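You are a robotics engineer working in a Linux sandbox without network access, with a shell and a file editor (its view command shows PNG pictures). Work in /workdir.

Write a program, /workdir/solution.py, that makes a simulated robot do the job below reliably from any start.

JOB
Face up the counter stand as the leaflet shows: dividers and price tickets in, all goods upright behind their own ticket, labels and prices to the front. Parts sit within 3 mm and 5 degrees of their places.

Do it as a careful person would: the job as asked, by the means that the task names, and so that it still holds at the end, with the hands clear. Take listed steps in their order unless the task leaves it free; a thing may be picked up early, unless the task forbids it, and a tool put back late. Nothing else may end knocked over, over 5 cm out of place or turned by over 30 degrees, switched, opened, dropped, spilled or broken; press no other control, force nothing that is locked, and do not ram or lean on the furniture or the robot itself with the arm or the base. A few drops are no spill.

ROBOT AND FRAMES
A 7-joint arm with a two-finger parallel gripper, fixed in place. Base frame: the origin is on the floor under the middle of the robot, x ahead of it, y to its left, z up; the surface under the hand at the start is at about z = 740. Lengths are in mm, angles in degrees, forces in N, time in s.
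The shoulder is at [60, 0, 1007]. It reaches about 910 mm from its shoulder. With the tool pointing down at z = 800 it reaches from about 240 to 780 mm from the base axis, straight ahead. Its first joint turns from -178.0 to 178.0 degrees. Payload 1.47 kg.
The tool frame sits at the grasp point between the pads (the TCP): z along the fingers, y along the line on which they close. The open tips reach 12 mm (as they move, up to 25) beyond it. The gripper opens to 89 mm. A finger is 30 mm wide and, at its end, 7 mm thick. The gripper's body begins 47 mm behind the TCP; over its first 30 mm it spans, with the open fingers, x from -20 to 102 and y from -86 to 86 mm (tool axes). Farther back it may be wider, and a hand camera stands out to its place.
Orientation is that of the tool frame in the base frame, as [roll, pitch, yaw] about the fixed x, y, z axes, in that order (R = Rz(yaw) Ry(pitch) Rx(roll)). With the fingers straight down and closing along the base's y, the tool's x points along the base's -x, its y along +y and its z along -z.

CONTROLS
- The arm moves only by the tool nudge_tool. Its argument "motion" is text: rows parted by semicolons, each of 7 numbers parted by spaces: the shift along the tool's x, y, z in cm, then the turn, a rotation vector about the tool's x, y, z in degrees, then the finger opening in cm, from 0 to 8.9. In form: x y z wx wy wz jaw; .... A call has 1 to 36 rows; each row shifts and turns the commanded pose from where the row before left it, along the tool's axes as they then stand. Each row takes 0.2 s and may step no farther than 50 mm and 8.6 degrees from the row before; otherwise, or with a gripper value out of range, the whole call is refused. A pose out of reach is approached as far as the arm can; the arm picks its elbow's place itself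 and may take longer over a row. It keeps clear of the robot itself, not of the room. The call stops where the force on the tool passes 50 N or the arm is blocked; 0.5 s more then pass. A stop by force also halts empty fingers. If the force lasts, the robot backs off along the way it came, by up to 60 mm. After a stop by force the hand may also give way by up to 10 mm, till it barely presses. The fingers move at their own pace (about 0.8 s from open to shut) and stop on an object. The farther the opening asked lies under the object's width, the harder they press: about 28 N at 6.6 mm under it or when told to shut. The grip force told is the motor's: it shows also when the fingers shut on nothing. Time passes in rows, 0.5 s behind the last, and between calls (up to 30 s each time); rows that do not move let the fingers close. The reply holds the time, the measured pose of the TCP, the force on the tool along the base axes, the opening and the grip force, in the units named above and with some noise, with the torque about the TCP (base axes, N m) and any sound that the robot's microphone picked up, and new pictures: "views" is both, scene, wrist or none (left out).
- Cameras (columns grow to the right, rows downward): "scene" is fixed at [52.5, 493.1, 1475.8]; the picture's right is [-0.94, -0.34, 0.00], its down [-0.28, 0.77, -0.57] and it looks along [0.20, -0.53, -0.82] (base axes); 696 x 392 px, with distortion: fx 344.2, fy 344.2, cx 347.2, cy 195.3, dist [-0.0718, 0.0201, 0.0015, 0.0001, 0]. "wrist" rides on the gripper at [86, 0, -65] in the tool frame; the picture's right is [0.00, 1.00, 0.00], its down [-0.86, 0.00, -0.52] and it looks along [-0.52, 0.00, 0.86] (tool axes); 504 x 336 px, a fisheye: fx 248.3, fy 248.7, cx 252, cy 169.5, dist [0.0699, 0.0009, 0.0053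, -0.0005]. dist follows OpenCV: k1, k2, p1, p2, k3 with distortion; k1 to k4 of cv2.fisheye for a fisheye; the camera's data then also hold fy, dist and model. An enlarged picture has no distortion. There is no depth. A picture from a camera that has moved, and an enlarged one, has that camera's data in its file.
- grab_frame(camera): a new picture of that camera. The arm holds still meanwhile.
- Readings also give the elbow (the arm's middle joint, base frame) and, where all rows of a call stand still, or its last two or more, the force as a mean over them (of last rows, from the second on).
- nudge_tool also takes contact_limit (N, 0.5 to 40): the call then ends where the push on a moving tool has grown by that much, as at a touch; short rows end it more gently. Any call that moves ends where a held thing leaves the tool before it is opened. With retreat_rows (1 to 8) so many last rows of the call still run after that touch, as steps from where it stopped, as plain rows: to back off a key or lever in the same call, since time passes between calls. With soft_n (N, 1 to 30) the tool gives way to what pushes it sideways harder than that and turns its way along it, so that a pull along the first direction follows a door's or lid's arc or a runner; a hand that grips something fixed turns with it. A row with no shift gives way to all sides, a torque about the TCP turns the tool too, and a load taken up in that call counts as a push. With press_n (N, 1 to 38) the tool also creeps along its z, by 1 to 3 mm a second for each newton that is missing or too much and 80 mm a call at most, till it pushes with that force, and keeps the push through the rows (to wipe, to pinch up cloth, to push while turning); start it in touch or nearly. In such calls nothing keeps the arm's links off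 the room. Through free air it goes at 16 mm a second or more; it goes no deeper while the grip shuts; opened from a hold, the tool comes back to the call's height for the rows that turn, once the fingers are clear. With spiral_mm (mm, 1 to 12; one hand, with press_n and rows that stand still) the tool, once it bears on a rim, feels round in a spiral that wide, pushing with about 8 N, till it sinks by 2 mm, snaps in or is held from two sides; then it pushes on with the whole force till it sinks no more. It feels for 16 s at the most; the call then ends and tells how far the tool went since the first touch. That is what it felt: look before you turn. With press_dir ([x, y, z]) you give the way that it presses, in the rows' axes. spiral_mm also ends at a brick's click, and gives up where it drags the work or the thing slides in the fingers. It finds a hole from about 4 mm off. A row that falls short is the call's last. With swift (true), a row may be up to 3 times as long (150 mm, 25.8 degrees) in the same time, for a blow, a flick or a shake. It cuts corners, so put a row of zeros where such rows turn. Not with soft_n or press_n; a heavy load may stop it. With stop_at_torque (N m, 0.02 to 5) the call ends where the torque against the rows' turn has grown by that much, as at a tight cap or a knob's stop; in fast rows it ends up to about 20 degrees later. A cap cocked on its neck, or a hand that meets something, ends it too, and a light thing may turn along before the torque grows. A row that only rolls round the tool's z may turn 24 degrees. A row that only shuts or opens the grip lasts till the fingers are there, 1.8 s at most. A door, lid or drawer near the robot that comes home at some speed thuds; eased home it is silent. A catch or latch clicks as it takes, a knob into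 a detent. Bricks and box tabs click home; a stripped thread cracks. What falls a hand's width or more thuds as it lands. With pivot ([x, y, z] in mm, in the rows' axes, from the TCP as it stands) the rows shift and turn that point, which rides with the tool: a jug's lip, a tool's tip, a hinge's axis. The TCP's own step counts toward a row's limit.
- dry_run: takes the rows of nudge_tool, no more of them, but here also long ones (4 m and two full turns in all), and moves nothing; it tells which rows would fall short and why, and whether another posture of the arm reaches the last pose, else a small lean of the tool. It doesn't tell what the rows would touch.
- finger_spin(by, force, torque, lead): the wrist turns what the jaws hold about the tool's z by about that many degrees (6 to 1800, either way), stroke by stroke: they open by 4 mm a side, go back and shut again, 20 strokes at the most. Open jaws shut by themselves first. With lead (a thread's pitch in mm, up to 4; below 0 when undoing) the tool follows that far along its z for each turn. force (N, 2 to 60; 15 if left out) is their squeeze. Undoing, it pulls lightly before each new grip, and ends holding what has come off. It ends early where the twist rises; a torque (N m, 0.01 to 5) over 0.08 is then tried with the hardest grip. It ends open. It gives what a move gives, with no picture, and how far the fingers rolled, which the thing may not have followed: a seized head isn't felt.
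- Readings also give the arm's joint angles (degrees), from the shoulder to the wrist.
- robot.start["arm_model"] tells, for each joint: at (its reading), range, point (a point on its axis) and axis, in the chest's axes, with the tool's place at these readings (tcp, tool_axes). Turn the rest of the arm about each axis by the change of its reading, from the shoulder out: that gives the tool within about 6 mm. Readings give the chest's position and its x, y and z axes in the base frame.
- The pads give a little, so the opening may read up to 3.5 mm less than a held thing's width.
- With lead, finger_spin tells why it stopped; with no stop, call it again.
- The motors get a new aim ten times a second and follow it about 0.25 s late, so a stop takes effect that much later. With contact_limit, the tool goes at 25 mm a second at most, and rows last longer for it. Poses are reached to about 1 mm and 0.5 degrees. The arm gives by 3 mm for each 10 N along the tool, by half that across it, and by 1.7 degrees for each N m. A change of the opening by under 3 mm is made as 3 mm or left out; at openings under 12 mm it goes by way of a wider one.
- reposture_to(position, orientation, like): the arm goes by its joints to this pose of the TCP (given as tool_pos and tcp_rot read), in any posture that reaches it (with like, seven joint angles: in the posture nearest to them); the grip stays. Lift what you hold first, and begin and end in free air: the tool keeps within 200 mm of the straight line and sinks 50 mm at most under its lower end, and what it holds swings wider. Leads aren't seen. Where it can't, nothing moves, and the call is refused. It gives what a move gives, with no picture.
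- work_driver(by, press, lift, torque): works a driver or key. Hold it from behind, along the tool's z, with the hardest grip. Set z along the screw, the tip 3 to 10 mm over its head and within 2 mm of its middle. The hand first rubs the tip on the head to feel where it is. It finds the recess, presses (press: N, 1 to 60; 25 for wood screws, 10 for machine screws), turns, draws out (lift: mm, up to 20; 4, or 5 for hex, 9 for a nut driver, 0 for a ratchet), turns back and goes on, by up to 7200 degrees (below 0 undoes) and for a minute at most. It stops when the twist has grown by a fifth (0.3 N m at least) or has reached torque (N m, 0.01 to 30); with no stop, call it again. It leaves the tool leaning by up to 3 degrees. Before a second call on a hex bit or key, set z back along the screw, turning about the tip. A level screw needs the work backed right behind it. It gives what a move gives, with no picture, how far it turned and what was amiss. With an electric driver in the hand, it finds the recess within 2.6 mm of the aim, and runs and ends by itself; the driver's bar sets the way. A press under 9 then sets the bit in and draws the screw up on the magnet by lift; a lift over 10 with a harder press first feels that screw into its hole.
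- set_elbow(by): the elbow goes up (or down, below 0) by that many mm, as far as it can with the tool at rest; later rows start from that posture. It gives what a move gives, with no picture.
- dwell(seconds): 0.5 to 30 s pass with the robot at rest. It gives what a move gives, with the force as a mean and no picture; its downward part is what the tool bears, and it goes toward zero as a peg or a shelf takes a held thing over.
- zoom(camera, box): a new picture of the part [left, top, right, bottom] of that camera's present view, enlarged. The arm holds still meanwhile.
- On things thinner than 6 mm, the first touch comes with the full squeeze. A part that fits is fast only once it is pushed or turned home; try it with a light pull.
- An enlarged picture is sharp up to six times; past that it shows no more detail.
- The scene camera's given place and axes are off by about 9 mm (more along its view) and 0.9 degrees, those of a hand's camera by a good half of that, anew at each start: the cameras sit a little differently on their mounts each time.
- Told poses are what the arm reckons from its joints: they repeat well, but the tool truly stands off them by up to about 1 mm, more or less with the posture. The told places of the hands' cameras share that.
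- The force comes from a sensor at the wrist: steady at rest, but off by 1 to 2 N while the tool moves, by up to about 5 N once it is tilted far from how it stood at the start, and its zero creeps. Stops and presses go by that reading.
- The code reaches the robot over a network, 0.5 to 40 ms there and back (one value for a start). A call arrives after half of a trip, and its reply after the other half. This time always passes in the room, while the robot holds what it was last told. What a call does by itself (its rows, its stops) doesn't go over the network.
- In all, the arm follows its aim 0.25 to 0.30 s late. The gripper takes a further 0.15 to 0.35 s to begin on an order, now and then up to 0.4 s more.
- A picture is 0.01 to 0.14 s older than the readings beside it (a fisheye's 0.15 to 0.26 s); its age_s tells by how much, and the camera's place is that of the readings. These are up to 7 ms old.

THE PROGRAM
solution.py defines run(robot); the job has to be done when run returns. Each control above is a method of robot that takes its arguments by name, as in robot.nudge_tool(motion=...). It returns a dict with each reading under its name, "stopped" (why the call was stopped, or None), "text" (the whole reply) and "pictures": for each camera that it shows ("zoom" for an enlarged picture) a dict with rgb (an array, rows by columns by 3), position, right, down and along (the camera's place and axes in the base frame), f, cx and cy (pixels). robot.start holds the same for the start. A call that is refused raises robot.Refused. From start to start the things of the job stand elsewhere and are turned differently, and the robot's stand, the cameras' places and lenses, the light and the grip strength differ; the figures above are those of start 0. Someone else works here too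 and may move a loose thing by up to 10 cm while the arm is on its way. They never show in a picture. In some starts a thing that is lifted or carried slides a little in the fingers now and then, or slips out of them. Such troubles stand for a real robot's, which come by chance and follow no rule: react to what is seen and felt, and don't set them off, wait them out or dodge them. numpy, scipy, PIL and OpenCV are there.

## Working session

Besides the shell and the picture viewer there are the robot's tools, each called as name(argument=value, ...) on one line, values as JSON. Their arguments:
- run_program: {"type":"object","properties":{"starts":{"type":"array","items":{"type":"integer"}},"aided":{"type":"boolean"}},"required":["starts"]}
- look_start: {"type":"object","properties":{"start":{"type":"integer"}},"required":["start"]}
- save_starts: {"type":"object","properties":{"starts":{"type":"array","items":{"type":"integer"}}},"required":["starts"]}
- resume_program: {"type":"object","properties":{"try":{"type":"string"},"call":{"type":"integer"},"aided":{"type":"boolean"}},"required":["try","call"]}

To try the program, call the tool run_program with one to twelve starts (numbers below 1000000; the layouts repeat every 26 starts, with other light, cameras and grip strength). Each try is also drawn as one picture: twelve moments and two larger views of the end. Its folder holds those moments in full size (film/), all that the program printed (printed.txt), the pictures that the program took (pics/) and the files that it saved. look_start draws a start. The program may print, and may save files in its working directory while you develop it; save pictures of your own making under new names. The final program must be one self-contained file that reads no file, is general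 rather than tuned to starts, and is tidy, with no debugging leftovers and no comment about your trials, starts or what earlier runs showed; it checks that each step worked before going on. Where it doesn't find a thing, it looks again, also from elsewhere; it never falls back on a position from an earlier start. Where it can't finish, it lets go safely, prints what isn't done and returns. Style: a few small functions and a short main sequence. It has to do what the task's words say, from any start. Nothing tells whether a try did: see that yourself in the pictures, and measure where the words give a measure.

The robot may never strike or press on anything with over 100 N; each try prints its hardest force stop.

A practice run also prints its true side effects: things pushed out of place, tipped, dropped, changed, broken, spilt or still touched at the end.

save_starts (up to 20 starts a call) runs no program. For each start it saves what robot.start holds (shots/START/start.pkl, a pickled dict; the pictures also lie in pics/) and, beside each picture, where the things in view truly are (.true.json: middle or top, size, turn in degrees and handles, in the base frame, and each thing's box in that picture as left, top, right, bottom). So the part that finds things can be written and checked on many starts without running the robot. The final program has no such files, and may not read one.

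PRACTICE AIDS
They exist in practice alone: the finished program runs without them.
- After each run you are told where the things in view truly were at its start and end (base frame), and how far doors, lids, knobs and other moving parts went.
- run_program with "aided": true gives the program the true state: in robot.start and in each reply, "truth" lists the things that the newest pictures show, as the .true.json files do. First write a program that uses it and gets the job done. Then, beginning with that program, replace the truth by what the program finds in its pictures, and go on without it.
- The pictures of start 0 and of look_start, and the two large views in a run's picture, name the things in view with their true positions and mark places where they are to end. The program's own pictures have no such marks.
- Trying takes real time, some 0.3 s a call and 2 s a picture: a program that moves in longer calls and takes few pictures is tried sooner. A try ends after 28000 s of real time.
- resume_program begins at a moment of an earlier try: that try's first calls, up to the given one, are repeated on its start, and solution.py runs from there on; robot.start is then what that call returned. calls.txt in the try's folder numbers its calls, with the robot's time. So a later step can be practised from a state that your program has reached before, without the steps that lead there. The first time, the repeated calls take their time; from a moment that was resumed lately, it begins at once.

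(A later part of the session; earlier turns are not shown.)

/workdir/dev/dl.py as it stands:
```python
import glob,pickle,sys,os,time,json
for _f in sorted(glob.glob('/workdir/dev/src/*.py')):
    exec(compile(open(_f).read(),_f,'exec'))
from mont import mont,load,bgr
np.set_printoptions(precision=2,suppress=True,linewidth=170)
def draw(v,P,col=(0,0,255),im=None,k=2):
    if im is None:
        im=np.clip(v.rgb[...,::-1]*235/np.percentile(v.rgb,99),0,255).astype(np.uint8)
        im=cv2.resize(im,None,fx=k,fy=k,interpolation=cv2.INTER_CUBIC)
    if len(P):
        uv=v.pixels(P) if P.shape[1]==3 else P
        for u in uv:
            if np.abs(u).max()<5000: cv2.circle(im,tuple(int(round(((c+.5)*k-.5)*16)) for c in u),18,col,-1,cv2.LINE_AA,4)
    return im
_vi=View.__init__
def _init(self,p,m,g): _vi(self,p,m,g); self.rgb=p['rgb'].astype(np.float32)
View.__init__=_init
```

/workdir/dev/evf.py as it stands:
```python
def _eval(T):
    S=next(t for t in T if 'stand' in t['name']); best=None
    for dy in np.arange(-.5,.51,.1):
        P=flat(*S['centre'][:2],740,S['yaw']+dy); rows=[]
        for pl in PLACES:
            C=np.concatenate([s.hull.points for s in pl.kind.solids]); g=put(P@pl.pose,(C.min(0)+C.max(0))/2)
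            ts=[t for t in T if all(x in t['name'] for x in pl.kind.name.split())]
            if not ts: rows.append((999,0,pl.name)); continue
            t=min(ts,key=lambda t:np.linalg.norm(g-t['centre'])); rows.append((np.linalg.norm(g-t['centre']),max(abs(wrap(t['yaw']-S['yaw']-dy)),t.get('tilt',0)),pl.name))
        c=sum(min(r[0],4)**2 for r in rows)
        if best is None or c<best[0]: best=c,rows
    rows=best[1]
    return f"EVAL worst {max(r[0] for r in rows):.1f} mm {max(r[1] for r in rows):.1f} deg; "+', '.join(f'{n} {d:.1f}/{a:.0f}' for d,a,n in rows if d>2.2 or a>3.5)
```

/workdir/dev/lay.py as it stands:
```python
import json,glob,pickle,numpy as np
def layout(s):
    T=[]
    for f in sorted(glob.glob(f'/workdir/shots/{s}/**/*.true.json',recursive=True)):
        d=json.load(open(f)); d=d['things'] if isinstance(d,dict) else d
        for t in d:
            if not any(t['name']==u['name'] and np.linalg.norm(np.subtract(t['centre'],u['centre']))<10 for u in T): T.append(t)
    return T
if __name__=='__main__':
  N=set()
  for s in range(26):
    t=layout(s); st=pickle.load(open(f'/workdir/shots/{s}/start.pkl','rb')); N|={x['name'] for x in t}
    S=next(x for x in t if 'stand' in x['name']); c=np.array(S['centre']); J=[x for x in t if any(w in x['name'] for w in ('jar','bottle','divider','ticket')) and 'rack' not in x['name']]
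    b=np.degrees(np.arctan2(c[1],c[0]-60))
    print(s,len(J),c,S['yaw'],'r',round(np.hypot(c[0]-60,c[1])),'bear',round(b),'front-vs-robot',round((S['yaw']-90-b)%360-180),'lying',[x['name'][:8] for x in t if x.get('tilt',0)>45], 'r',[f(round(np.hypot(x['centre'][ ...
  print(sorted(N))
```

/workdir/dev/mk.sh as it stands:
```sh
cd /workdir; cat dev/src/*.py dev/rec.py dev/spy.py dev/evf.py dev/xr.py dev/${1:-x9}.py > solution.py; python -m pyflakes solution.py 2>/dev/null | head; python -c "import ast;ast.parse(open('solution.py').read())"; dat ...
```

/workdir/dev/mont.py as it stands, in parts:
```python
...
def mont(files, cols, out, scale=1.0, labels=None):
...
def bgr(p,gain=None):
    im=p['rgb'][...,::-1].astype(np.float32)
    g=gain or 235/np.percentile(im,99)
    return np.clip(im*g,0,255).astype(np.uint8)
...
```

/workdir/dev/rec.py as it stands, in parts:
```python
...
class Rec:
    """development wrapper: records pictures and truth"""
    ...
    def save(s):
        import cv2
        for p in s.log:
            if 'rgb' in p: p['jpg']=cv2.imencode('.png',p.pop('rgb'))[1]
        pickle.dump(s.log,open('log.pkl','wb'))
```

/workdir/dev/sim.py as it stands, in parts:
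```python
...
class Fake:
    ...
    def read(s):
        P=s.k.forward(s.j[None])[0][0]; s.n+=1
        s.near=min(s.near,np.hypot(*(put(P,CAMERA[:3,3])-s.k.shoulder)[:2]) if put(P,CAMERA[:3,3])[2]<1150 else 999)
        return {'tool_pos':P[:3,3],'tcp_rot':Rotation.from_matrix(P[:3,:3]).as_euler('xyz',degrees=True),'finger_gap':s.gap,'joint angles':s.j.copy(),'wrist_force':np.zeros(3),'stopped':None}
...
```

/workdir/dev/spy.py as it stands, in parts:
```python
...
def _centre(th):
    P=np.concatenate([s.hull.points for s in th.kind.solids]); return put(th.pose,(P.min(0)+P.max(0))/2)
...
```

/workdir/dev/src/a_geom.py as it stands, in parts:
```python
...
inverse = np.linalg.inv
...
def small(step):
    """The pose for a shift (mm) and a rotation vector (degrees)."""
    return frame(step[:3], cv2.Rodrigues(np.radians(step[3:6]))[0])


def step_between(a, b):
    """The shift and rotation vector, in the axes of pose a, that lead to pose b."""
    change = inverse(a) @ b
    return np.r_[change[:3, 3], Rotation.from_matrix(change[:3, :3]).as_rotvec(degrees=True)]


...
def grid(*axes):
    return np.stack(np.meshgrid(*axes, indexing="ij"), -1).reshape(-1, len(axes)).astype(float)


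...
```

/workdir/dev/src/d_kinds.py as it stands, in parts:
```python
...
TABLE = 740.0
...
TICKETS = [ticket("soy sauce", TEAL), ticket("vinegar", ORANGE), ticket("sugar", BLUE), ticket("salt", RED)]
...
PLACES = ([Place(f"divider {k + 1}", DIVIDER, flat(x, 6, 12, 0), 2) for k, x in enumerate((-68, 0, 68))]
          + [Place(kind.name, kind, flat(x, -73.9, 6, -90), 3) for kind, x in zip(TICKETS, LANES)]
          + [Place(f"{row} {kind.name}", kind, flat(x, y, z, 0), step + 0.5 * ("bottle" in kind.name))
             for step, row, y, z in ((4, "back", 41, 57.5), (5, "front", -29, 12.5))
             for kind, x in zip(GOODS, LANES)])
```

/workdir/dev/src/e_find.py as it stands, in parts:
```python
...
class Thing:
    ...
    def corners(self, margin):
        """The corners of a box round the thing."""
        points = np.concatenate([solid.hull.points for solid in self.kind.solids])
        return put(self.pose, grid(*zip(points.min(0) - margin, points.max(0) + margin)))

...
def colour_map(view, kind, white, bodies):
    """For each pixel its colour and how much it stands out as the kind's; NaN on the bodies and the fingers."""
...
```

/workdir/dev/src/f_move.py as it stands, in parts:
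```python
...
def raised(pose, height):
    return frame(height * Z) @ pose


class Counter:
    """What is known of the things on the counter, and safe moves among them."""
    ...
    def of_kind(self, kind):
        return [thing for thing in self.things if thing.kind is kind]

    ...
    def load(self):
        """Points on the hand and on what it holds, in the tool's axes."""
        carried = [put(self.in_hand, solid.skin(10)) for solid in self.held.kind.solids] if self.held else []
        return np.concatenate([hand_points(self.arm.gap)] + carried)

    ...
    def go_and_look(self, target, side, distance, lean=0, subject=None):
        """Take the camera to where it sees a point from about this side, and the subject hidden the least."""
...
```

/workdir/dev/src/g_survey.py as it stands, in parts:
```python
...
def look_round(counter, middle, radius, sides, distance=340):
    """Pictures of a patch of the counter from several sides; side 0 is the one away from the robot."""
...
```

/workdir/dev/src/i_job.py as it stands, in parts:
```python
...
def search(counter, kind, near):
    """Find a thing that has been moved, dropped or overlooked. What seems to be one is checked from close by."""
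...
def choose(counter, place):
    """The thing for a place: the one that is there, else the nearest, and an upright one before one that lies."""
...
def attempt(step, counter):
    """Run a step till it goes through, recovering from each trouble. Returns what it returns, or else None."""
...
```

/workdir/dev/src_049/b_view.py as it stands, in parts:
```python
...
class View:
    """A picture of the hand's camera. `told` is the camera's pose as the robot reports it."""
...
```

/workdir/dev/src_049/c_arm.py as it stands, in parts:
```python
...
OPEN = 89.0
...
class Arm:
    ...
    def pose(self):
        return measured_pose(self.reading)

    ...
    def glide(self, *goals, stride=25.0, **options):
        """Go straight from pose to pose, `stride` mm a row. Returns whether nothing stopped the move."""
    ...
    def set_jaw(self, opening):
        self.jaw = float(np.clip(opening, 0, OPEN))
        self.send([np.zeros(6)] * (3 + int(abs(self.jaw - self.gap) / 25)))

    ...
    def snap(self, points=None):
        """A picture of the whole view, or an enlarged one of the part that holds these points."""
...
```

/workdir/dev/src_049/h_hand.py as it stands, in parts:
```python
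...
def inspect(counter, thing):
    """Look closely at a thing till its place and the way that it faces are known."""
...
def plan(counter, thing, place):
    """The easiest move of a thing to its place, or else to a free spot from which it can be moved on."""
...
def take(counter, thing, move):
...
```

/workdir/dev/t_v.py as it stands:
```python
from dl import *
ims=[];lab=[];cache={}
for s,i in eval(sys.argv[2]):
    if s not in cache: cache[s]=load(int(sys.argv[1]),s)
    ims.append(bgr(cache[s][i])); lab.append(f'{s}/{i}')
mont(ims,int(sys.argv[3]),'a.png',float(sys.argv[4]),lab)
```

```bash
cd /workdir && cat dev/sm.py | head -20; head -12 runs/051_start262/printed.txt; grep -n "vinegar ticket\|draw\|reach" runs/051_start262/log.txt | cut -c1-170 | head -30
```

```text
# summary of a run's logs
import sys,glob,re
for f in sorted(glob.glob(f'/workdir/runs/{int(sys.argv[1]):03d}_*/log.txt')):
    print('==',f.split('/')[-2]); L=open(f).read().split('\n'); end=next((i for i,l in enumerate(L) if 'LOOK_OVER' in l),None)
    for l in L:
        if re.search(r'!!|STOP|SOUND|SEARCH|PUT_BACK|LOOK_OVER|SITS.*False|held False|EVAL',l): print(re.sub(r'; the commanded.*|the held thing ','',re.sub(r' +',' ',l))[:140])
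divider 3: the place is out of reach
divider 3: the stand is not where it was
divider 3: the place is out of reach
vinegar ticket: a move was stopped: stopped in row 14: the held thing left the tool; the commanded pose is now the measured one
vinegar ticket: the vinegar ticket is not where it was
vinegar ticket: the vinegar ticket is not where it was
vinegar ticket: the fingers met something at the vinegar ticket
vinegar ticket: the fingers met something at the vinegar ticket
vinegar ticket: no grip takes the vinegar ticket to its place
vinegar ticket: no grip takes the vinegar ticket to its place
vinegar ticket: no grip takes the vinegar ticket to its place
vinegar ticket: no grip takes the vinegar ticket to its place
3:   102 #52   p14   !! plan the place is out of reach 
9:   148 #84   p21   !! plan the place is out of reach 
92:   526 #322  p64     measure vinegar ticket True 0.78  err [ 0.1 -0.3 -0.1] yaw -179.8 tilt 0.0/0
93:   533 #328  p65     measure vinegar ticket True 1.00 0.81  err [ 0.4 -0.3 -0.5] yaw -179.7 tilt 0.0/0
94:   533 #328  p65     measure vinegar ticket True 0.77 0.82 faced err [ 0.4 -0.3 -0.5] yaw 0.3 tilt 0.0/0
95:   533 #328  p65   PLAN vinegar ticket direct lean 0 side -90 tipz 21
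96:   540 #334  p66     measure vinegar ticket True 0.78 0.87 faced err [ 0.4 -0.4 -0.6] yaw 0.0 tilt 0.0/0
103:   584 #361  p72     measure vinegar ticket True 0.68 0.80 0.80  err [5.2 1.9 0.3] yaw -3.0 tilt 4.9/12
104:   584 #361  p72     measure vinegar ticket True 0.77 0.76 0.78 faced err [5.2 1.9 0.3] yaw -2.9 tilt 4.9/12
105:   584 #361  p72   SEARCHED vinegar ticket [(array([351., 344., 764.]), np.True_)]
106:   586 #363  p73     measure vinegar ticket True 0.83 0.71 0.78  err [4.9 2.2 0.3] yaw -2.7 tilt 4.9/12
107:   592 #367  p74     measure vinegar ticket True 0.54 1.00 1.00 0.44 0.73 0.77  err [ 2.8  0.5 -0.6] yaw 0.2 tilt 6.8/12
108:   597 #371  p75     measure vinegar ticket True 0.61 1.00 1.00 0.63 0.70 0.77  err [ 2.9  0.4 -1.3] yaw 0.5 tilt 7.6/12
109:   603 #375  p76     measure vinegar ticket True 0.73 0.88 0.90 0.64 0.77 0.82  err [ 1.6 -0.2 -0.8] yaw -0.0 tilt 10.2/12
110:   603 #375  p76   !! inspect the vinegar ticket is not where it was 0.73 0.88 0.90 0.64 0.77 0.82
111:   642 #400  p80     measure vinegar ticket False 0.28 0.11 0.11  err [ 0.5 73.6 -0. ] yaw 179.7 tilt 0.0/12
112:   651 #406  p81     measure vinegar ticket True 0.32 0.47 0.52  err [  2.9  69.3 -12.1] yaw -179.5 tilt 0.7/12
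113:   651 #406  p81     measure vinegar ticket True 0.63 0.63 0.63 faced err [  2.9  69.3 -12.1] yaw 0.5 tilt 0.7/12
114:   651 #406  p81   SEARCHED vinegar ticket [(array([400., 298., 752.]), np.True_)]
115:   664 #414  p82     measure vinegar ticket True 0.64 0.68 0.68  err [  3.8  75.3 -12.1] yaw 0.5 tilt 0.7/12
116:   664 #414  p82     measure vinegar ticket True 0.64 0.64 0.64 faced err [  3.8  75.3 -12.1] yaw 0.5 tilt 0.7/12
117:   664 #414  p82   PLAN vinegar ticket direct lean 0 side 90 tipz 21
118:   674 #421  p83     measure vinegar ticket True 0.87 0.89 0.89 0.39 0.62 0.61 faced err [ -0.3  74.3 -19.8] yaw 1.5 tilt 2.7/12
120:   678 #422  p83   !! take the fingers met something at the vinegar ticket 
121:   685 #428  p84     measure vinegar ticket True 0.54 0.73 0.73  err [  2.7  74.5 -14.8] yaw 3.1 tilt 5.0/12
122:   685 #428  p84     measure vinegar ticket True 0.71 0.71 0.71 faced err [  2.7  74.6 -14.8] yaw 3.1 tilt 5.0/12
123:   685 #428  p84   PLAN vinegar ticket direct lean 10 side -90 tipz 23
124:   697 #436  p85     measure vinegar ticket True 0.79 0.80 0.81 0.42 0.75 0.80 faced err [ -0.2  77.3 -20.3] yaw -0.5 tilt 3.2/12
126:   700 #437  p85   !! take the fingers met something at the vinegar ticket 
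127:   707 #443  p86     measure vinegar ticket True 1.00 0.00 0.00  err [  0.   73.2 -20.3] yaw -0.3 tilt 3.2/12
```

```bash
cd /workdir && head -8 runs/051_start263/printed.txt; n=$(grep -n "PLAN soy sauce ticket" runs/051_start263/log.txt | head -1 | cut -d: -f1); sed -n "$((n-2)),$((n+30))p" runs/051_start263/log.txt | cut -c1-190
```

```text
soy sauce ticket: a move was stopped: the held thing left the tool; the commanded pose is now the measured one
soy sauce ticket: the soy sauce ticket is not where it was
soy sauce ticket: the soy sauce ticket is not seen under the hand
soy sauce ticket: the soy sauce ticket is not seen under the hand
soy sauce ticket: the soy sauce ticket is not where it was
soy sauce ticket: the soy sauce ticket is not where it was
soy sauce ticket: the soy sauce ticket is not where it was
soy sauce ticket: the soy sauce ticket is not where it was
   260 #162  p38     measure soy sauce ticket True 0.81  err [ 0.1 -0.4 -0.2] yaw -0.3 tilt 0.0/0
   260 #162  p38     measure soy sauce ticket True 0.77 faced err [ 0.1 -0.5 -0.1] yaw -0.2 tilt 0.0/0
   260 #162  p38   PLAN soy sauce ticket direct lean 0 side 90 tipz 21
   265 #167  p39     measure soy sauce ticket True 0.93 0.68 faced err [ 0.6 -0.4 -0.1] yaw -0.2 tilt 0.0/0
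   270 #169  p39     lower 0.0 off [-0.4  0.  -0.1] [-0.2 -0.3  0.1] F [ 0.8 -0.2  0.4] 
   272 #171  p40     held 0.84 gap 2.8 slid [ 0.2  0.1  0.1  0.2  0.2 -0.2] err [-0.8 -0.8 -0.1] yaw 0.1 tilt 0.1/0
   275 #174  p41     held 0.79 gap 2.8 slid [ 0.2  0.5  0.2  0.2  0.2 -0.2] err [-0.  -0.4  0.1] yaw 0.1 tilt 0.2/0
   280 #176  p41   STOP reposture_to the held thing left the tool; the commanded pose is now the measured one
   280 #176  p41   SOUND heard: thud
   280 #176  p41   !! leave a move was stopped: the held thing left the tool; the commanded pose is now the measured one 
   311 #196  p45     measure soy sauce ticket False 0.12 0.37 0.37  err [  1.9 -23.7  23. ] yaw 0.6 tilt 0.0/90
   315 #200  p46     measure soy sauce ticket False 0.12 0.12 0.12  err [  1.9 -23.7  23. ] yaw 0.6 tilt 0.0/90
   315 #200  p46   !! inspect the soy sauce ticket is not where it was 0.12 0.12 0.12
   320 #204  p47     measure soy sauce ticket True 0.43 0.82 0.86  err [18.5  2.5 21.6] yaw 10.8 tilt 11.1/90
   320 #204  p47     measure soy sauce ticket True 0.71 0.73 0.71 faced err [18.5  2.5 21.6] yaw 10.8 tilt 11.1/90
   320 #204  p47   SEARCHED soy sauce ticket [(array([294., 371., 763.]), np.True_)]
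   322 #206  p48     measure soy sauce ticket True 0.46 0.82 0.82  err [13.   4.  16.9] yaw 18.5 tilt 20.2/90
   322 #206  p48     measure soy sauce ticket True 0.70 0.70 0.70 faced err [13.   4.  16.9] yaw 18.5 tilt 20.2/90
   322 #206  p48   PLAN soy sauce ticket direct lean 20 side 90 tipz 26
   330 #212  p49     measure soy sauce ticket False 0.08 0.08 0.09 faced err [13.   4.  16.9] yaw 18.5 tilt 20.2/90
   330 #212  p49   !! take the soy sauce ticket is not seen under the hand 0.08 0.08 0.09
   336 #218  p50     measure soy sauce ticket True 0.68 0.72 0.84  err [ 3.7  2.3 20.4] yaw 11.0 tilt 18.4/90
   336 #218  p50     measure soy sauce ticket True 0.66 0.72 0.71 faced err [ 3.8  2.3 20.4] yaw 11.2 tilt 18.4/90
   336 #218  p50   PLAN soy sauce ticket direct lean 20 side 90 tipz 26
   344 #225  p51     measure soy sauce ticket False 0.35 0.30 0.32 faced err [ 3.8  2.3 20.4] yaw 11.2 tilt 18.4/90
   344 #225  p51   !! take the soy sauce ticket is not seen under the hand 0.35 0.30 0.32
   348 #229  p52     measure soy sauce ticket True 0.50 0.81 0.81  err [-2.1  0.3 14. ] yaw 11.1 tilt 21.4/90
   354 #233  p53     measure soy sauce ticket False 0.26 0.22 0.25  err [-2.1  0.3 14. ] yaw 11.1 tilt 21.4/90
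   360 #237  p54     measure soy sauce ticket True 0.48 0.49 0.73 0.43 0.56 0.55  err [ 1.8  1.  13.5] yaw 14.2 tilt 21.4/90
   360 #237  p54     measure soy sauce ticket False 0.37 0.33 0.33 faced err [ 1.8  1.  13.5] yaw 14.2 tilt 21.4/90
   365 #241  p55     measure soy sauce ticket False 0.25 0.33 0.48 faced err [ 1.8  1.  13.5] yaw 14.2 tilt 21.4/90
   365 #241  p55   !! inspect the soy sauce ticket is not where it was 0.25 0.33 0.48
   390 #258  p59     measure soy sauce ticket True 0.57 0.74 0.74  err [23.9 -0.2 27.8] yaw -0.1 tilt 2.9/90
```

```bash
cd /workdir && python - <<'E'
import glob,re
seen=set(); n=0
for f in sorted(glob.glob('runs/0[3-5]*_start*/log.txt')):
    run,start=f.split('/')[1].split('_start')
    if run in('049','047','044'): continue
    L=open(f).read().split('\n')
    if not any('SURVEY' in l for l in L): continue
    n+=1
    for i,l in enumerate(L):
        if re.search('!! .*(left the tool|slipped out)',l):
            j=max(k for k in range(i) if 'PLAN' in L[k]); 
            nxt=next((x for x in L[i:] if 'measure ' in x),'')
            print(run,start,L[j].split('PLAN')[1].split(' lean')[0],'|',re.sub(r';.*','',l.split('!!')[1])[:62].replace('a move was stopped: ',''),'| tilt',nxt.split('/')[-1])
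print(n)
E
cd dev; python t_v.py 51 "[(262,68),(262,69),(262,72),(262,74),(262,75),(263,42),(263,43),(263,47),(263,52)]" 3 0.9
```

```text
032 52  sugar ticket direct |  take the sugar ticket slipped out 0.81 | tilt 0
032 52  front sugar jar direct |  take the sugar jar slipped out 1.00 | tilt 0
032 53  back sugar jar direct |  leave the held thing left the tool | tilt 0
032 61  sugar ticket direct |  take the sugar ticket slipped out 0.91 | tilt 0
032 61  back salt jar direct |  leave the held thing left the tool | tilt 0
032 61  front soy sauce bottle direct |  leave the held thing left the tool | tilt 105
032 62  back sugar jar direct |  leave the held thing left the tool | tilt 0
039 73  back vinegar bottle direct |  take the vinegar bottle slipped out 0.73 | tilt 0
039 78  salt ticket direct |  leave stopped in row 14: the held thing l | tilt 12
039 98  front sugar jar direct |  take the sugar jar slipped out 0.86 | tilt 0
042 2  back salt jar direct |  put_back the held thing left the tool | tilt 84
042 2  back salt jar direct |  search_stand the held thing left the tool | tilt 84
042 2  front sugar jar direct |  take the sugar jar slipped out 0.91 | tilt 0
043 12  back vinegar bottle direct |  take the vinegar bottle slipped out 0.88 | tilt 0
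045 9  front sugar jar direct |  take the sugar jar slipped out 0.87 | tilt 0
048 213  vinegar ticket direct |  leave stopped in row 4: the held thing le | tilt 10
048 216  front salt jar direct |  take the salt jar slipped out 0.88 | tilt 0
048 233  front sugar jar direct |  take the sugar jar slipped out 0.85 | tilt 0
050 14  divider 3 direct |  take the divider slipped out 0.88 | tilt 0
051 262  vinegar ticket direct |  leave stopped in row 14: the held thing l | tilt 12
051 263  soy sauce ticket direct |  leave the held thing left the tool | tilt 90
051 263  soy sauce ticket direct |  take the soy sauce ticket slipped out  | tilt 90
051 263  soy sauce ticket direct |  take the soy sauce ticket slipped out  | tilt 90
051 263  soy sauce ticket direct |  take the soy sauce ticket slipped out  | tilt 90
051 268  front sugar jar direct |  leave stopped in row 23: the held thing l | tilt 0
051 270  soy sauce ticket direct |  take the soy sauce ticket slipped out 0.81 | tilt 0
56
```

View /workdir/dev/a.png

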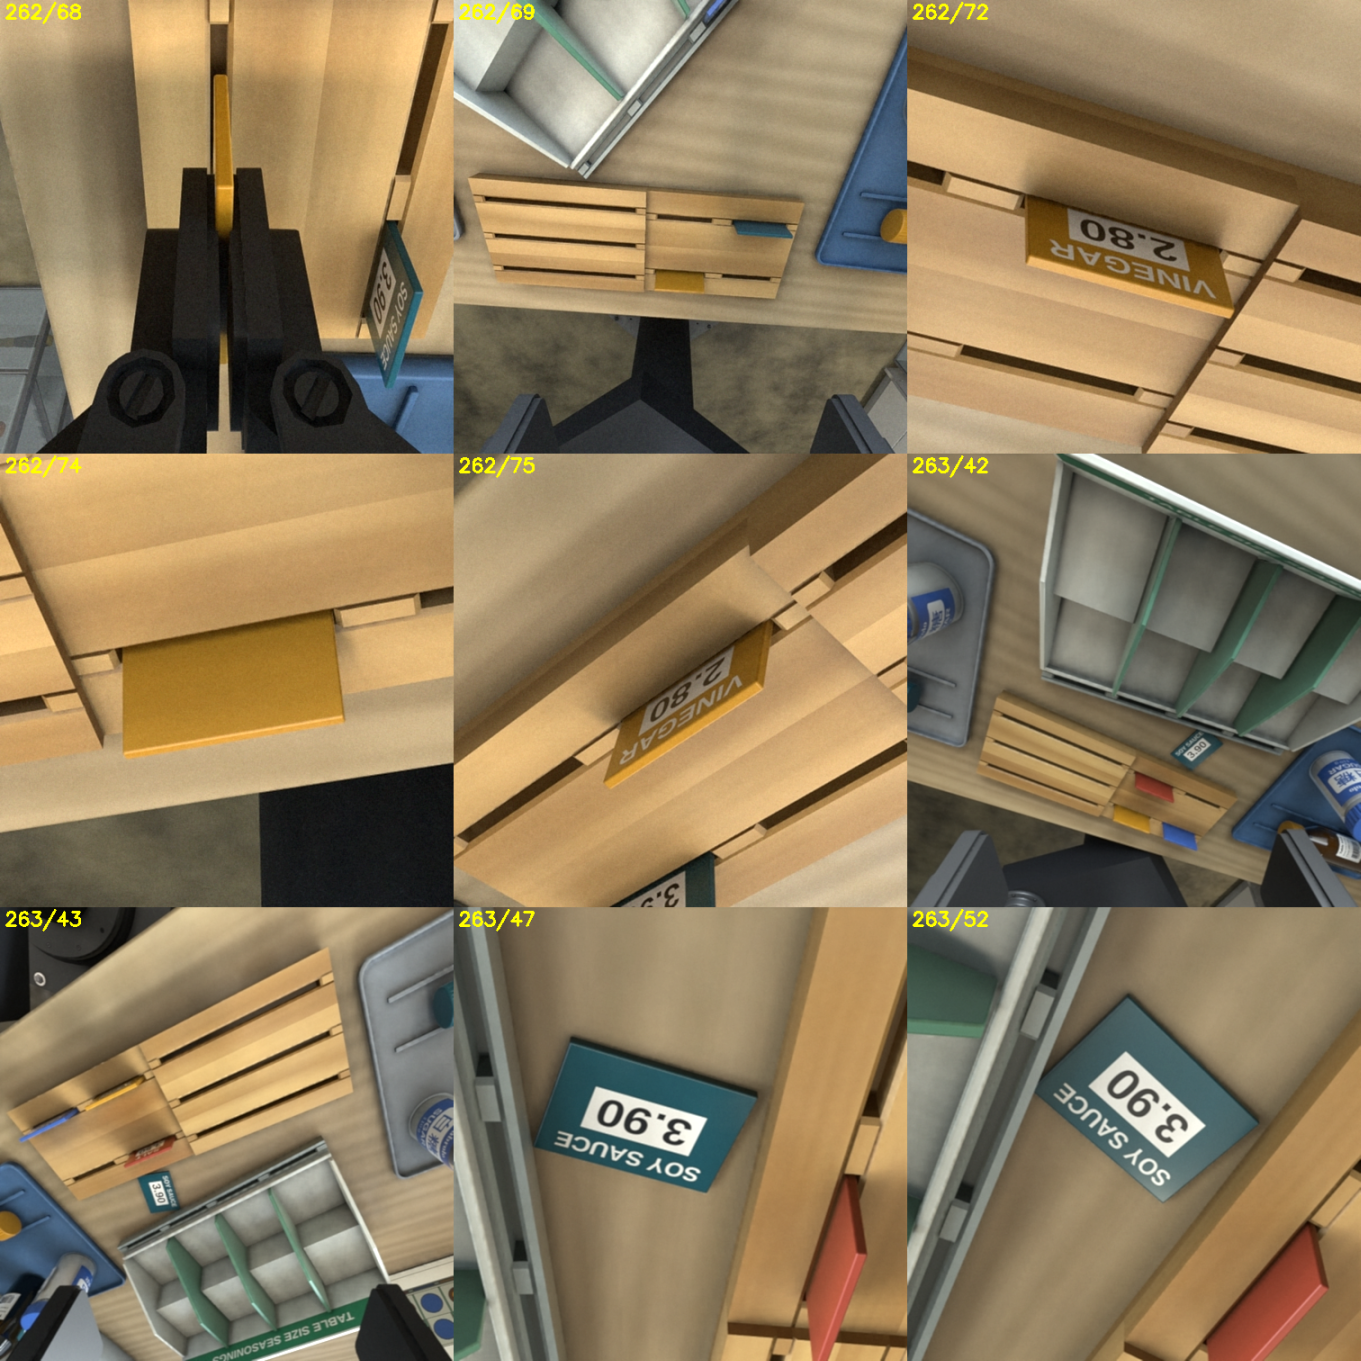

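```bash
cd /workdir/dev && cat xr.py; sed -n 1,30p sim.py; python - <<'E'
from dl import *
L=load(51,263)
for i in (42,47): print(L[i]['call'],[t for t in L[i]['truth'] if 'soy sauce price' in t['name']])
print(L[47]['calls'][0]['joints'])
E
```

```text
# restores the state of a logged moment (development only)
KN={k.name:k for k in [STAND,DIVIDER]+TICKETS+GOODS}
def restore(robot,path,i,start):
    L=pickle.load(open(path,'rb')); s=L[i]['calls'][-1]
    if 'pictures' not in robot.start or 'wrist' not in robot.start['pictures']: robot.start['pictures']=robot.grab_frame(camera='wrist')['pictures']
    c=Counter(robot); c.arm.mount=L[0]['mount']; c.in_hand=s['in_hand']
    c.arm.kinematics=Kinematics(L[0].get('start') or pickle.load(open(f'/workdir/shots/{start}/start.pkl','rb'))); c.white=L[0].get('white',c.white)
    c.spots=list(s.get('spots',[])); robot.log[0].update({k:L[0][k] for k in ('mount','white','start') if k in L[0]})
    for name,pose,faced,held,pl,_ in s['things']:
        t=Thing(KN[name],pose); t.faced,t.held,t.place=faced,held,PLACES[pl] if pl is not None else None; c.things.append(t)
    c.stand=c.things[0]; c.home=c.stand.pose
    for t,x in zip(c.things,s['things']): t.views=[c.arm.wide]*bool(x[5] and t.place)
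    if c.held: c.arm.jaw=0; c.held.taken_from=s.get('taken_from')
    return c
# offline run of the motion planning with perfect sight
from t_find import *
from lay import layout
G=fill.__globals__
class Fake:
    class Refused(Exception): pass
    def __init__(s,n):
        s.start=pickle.load(open(f'/workdir/shots/{n}/start.pkl','rb')); s.k=Kinematics(s.start); s.j=np.array(s.start['joint angles']); s.gap=89.; s.notes=[]; s.c=None; s.n=0; s.near=999; s.width=0; s.time=0
    def read(s):
        P=s.k.forward(s.j[None])[0][0]; s.n+=1
        s.near=min(s.near,np.hypot(*(put(P,CAMERA[:3,3])-s.k.shoulder)[:2]) if put(P,CAMERA[:3,3])[2]<1150 else 999)
        return {'tool_pos':P[:3,3],'tcp_rot':Rotation.from_matrix(P[:3,:3]).as_euler('xyz',degrees=True),'finger_gap':s.gap,'joint angles':s.j.copy(),'wrist_force':np.zeros(3),'stopped':None}
    def nudge_tool(s,motion,**k):
        P=s.k.forward(s.j[None])[0][0]; rows=[np.array(r.split(),float) for r in motion.split(';')]; path=[]
        for r in rows: P=P@small(np.r_[r[:3]*10,r[3:6]]); path.append(P)
        s.time+=0.2*len(rows)+.5
        s.gap=max(rows[-1][6]*10,s.width)
        if apart(P,path[0])[0]>0.01 or np.abs(rows[0][:6]).max()>0:
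            for Q in path[7::8]+[P]:
                j,ok=s.k.solve(Q,s.j); s.j=j[0]
                if apart(s.k.forward(j)[0][0],Q)[0]>1.5: s.notes.append('SHORT'); break
        return s.read()
    def set_elbow(s,by): return s.read()
    def reposture_to(s,like,**k): s.j=np.array(like); s.time+=2.2; return s.read()
Arm.snap=lambda s,p=None:None
G['measure']=lambda *a:True; G['measure_stand']=lambda *a:None; G['measure_resting']=lambda *a:1
def read_print(th,*a): th.faced=True
def measure_held(c,*a): c.held.pose=c.arm.pose@c.in_hand
def touch_down(*a): return True
_take=take
183 [{'name': 'soy sauce price ticket', 'centre': [283.0, 386.0, 741.0], 'size': [52.0, 3.0, 38.0], 'yaw': 28.0, 'tilt': 90, 'foot_top_z': [740.0, 743.0]}]
204 [{'name': 'soy sauce price ticket', 'centre': [283.0, 386.0, 741.0], 'size': [52.0, 3.0, 38.0], 'yaw': 28.0, 'tilt': 90, 'foot_top_z': [740.0, 743.0]}]
[ 46.   -3.8  -7.3 127.1  19.5  61.3  69.5]
```

```bash
cd /workdir/dev && export OMP_NUM_THREADS=1 OPENBLAS_NUM_THREADS=1 && cat > t_x.py <<'E'
from dl import *
ims=[];lab=[]
for run,s,k,ps in ((51,262,1,(69,70,74,75)),(51,263,0,(42,47,52)),(48,213,1,None),(39,78,3,None)):
    L=load(run,s); kind=TICKETS[k]
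    if ps is None:
        ps=[i for i,p in enumerate(L) if p['truth'] and any(kind.name[:4] in t['name'] and 'ticket' in t['name'] and t['tilt']>8 and t['centre'][2]<770 for t in p['truth'])]; print(s,ps); ps=ps[3:5]
    for i in ps:
        v=View(L[i],L[0]['mount'],round(L[i]['gap'])); m=colour_map(v,kind,L[0]['white'],[])
        a=np.dstack([np.nan_to_num(m[...,3],nan=.2)*255]*3).astype(np.uint8)
        ims.append(np.hstack([cv2.resize(x,(260,260)) for x in (bgr(L[i]),a)])); lab.append(f'{s}/{i} f{v.f[0]:.0f}')
mont(ims,3,'a.png',1,lab)
E
python t_x.py
```

```text
213 [57, 58, 59, 60, 61]
78 [68, 69, 70, 71, 72, 73, 74, 75, 76, 77]
```

View /workdir/dev/a.png

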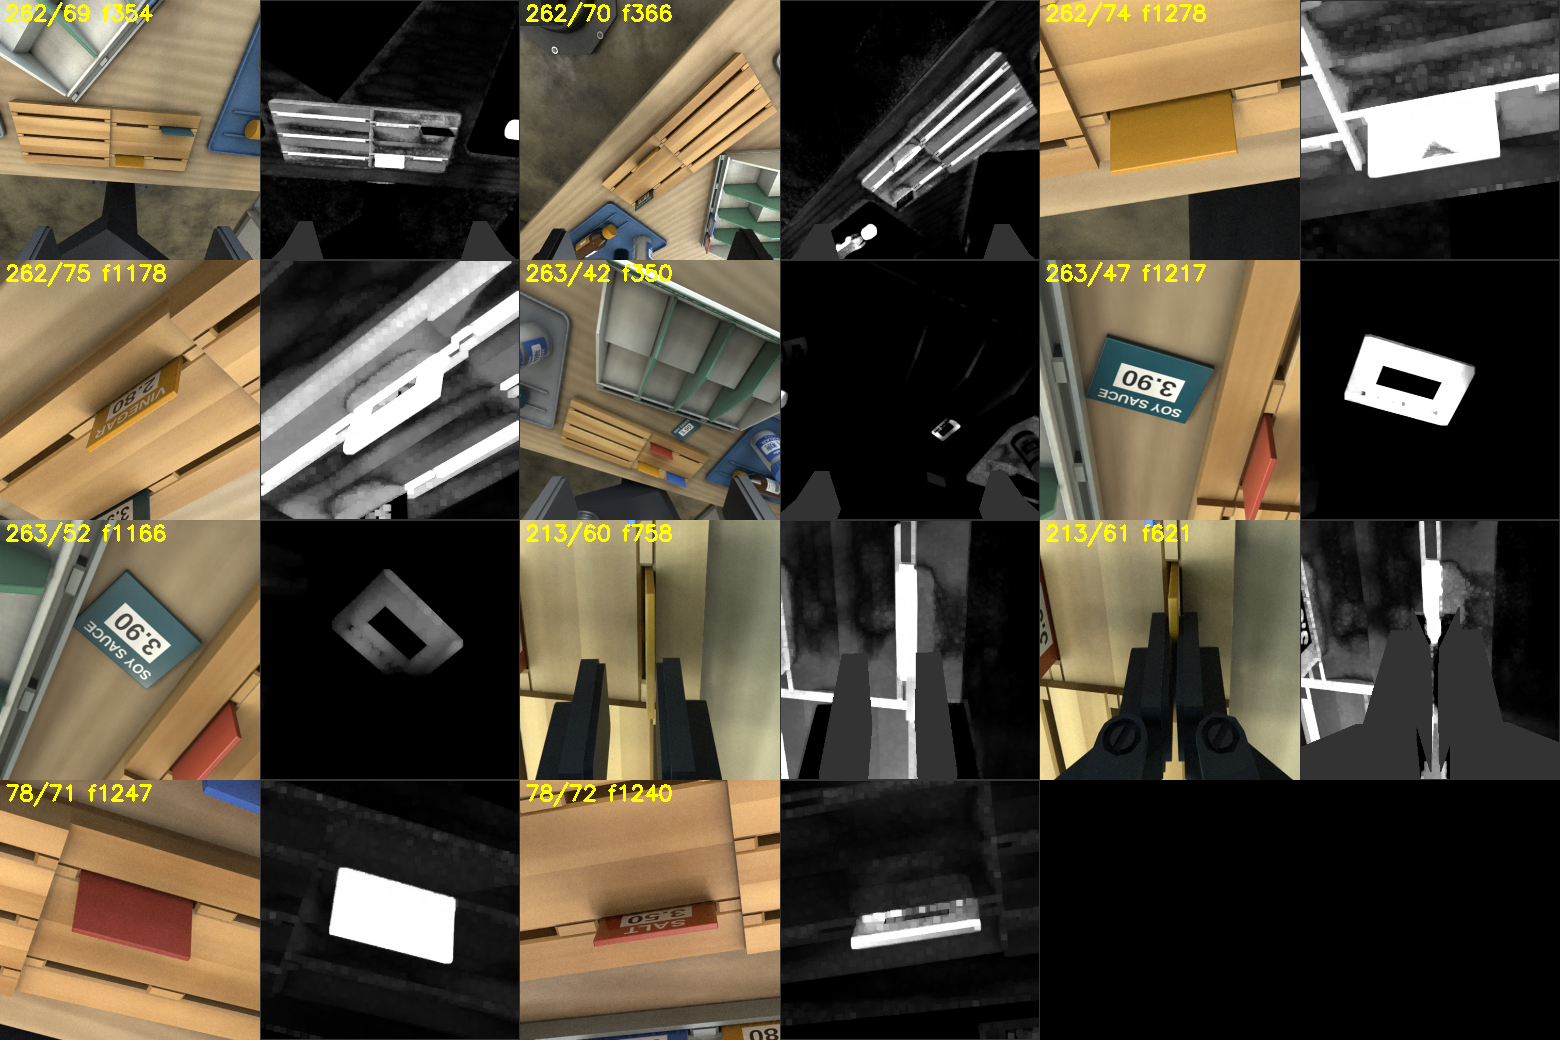

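```bash
cd /workdir/dev && cp -r src src_051 && cat > xd.py <<'E'
# data set: drops plates along their natural way, then takes close pictures round the true place
_R0=None
def run(robot):
    c=Counter(robot); attempt(survey,c); arm=c.arm; rng=np.random.default_rng(int(abs(c.stand.pose[0,3])*1000)); _R[0].log[0]['drops']=[]
    for place in [PLACES[0],PLACES[1]]+PLACES[3:7]:
        try:
            th=choose(c,place); inspect(c,th); mv=plan(c,th,place); take(c,th,mv)
            a=arm.pose; low=th.corners(0)[:,2].min()-TABLE; mode=rng.random()
            g=raised(a,max(rng.uniform(70,175)-low,1) if mode<0.3 else 175-low); arm.glide(g,stride=12)
            if mode>0.3:
                b=c.stand.pose@place.pose@inverse(c.in_hand); b[2,3]=g[2,3]; arm.glide(g@small(step_between(g,b)*rng.uniform(0.05,1)))
            arm.set_jaw(arm.gap+4); th.held=False; c.things.remove(th); arm.set_jaw(OPEN)
            first=len(_R[0].log); look_round(c,arm.pose[:3,3]*(1,1,0)+(TABLE+30)*Z,190,(0,130,-130))
            T=[t for t in _R[0].tr if all(x in t['name'] for x in th.kind.name.split())]
            T=[t for t in T if all(np.linalg.norm(_centre(o)-t['centre'])>8 for o in c.of_kind(th.kind))]
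            if not T: print(place.name,'gone'); continue
            t=T[0]; print(place.name,round(mode,1),t['centre'],t['yaw'],t['tilt'])
            m=np.add(t['centre'],rng.normal(0,6,3)); r=60 if th.kind.price else 105; way=t['yaw']+90*bool(th.kind.price)
            for side in (20,170,-40,140):
                c.go_and_look(m,way+side,230,15); arm.snap(m+grid(*[(-r,r)]*2,(-r/2,r/2)))
            _R[0].log[0]['drops'].append((th.kind.name,first,t,[(o.kind.name,o.pose) for o in c.things]))
        except Trouble as t:
            print(place.name,t)
            if c.held: attempt(put_back,c)
_run=run
def run(robot):
    robot=Rec(robot); _R[0]=robot
    try: _run(robot)
    except Exception: print(traceback.format_exc()[-700:])
    robot.save()
E
sh mk.sh xd
```

```text
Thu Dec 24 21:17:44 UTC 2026
```

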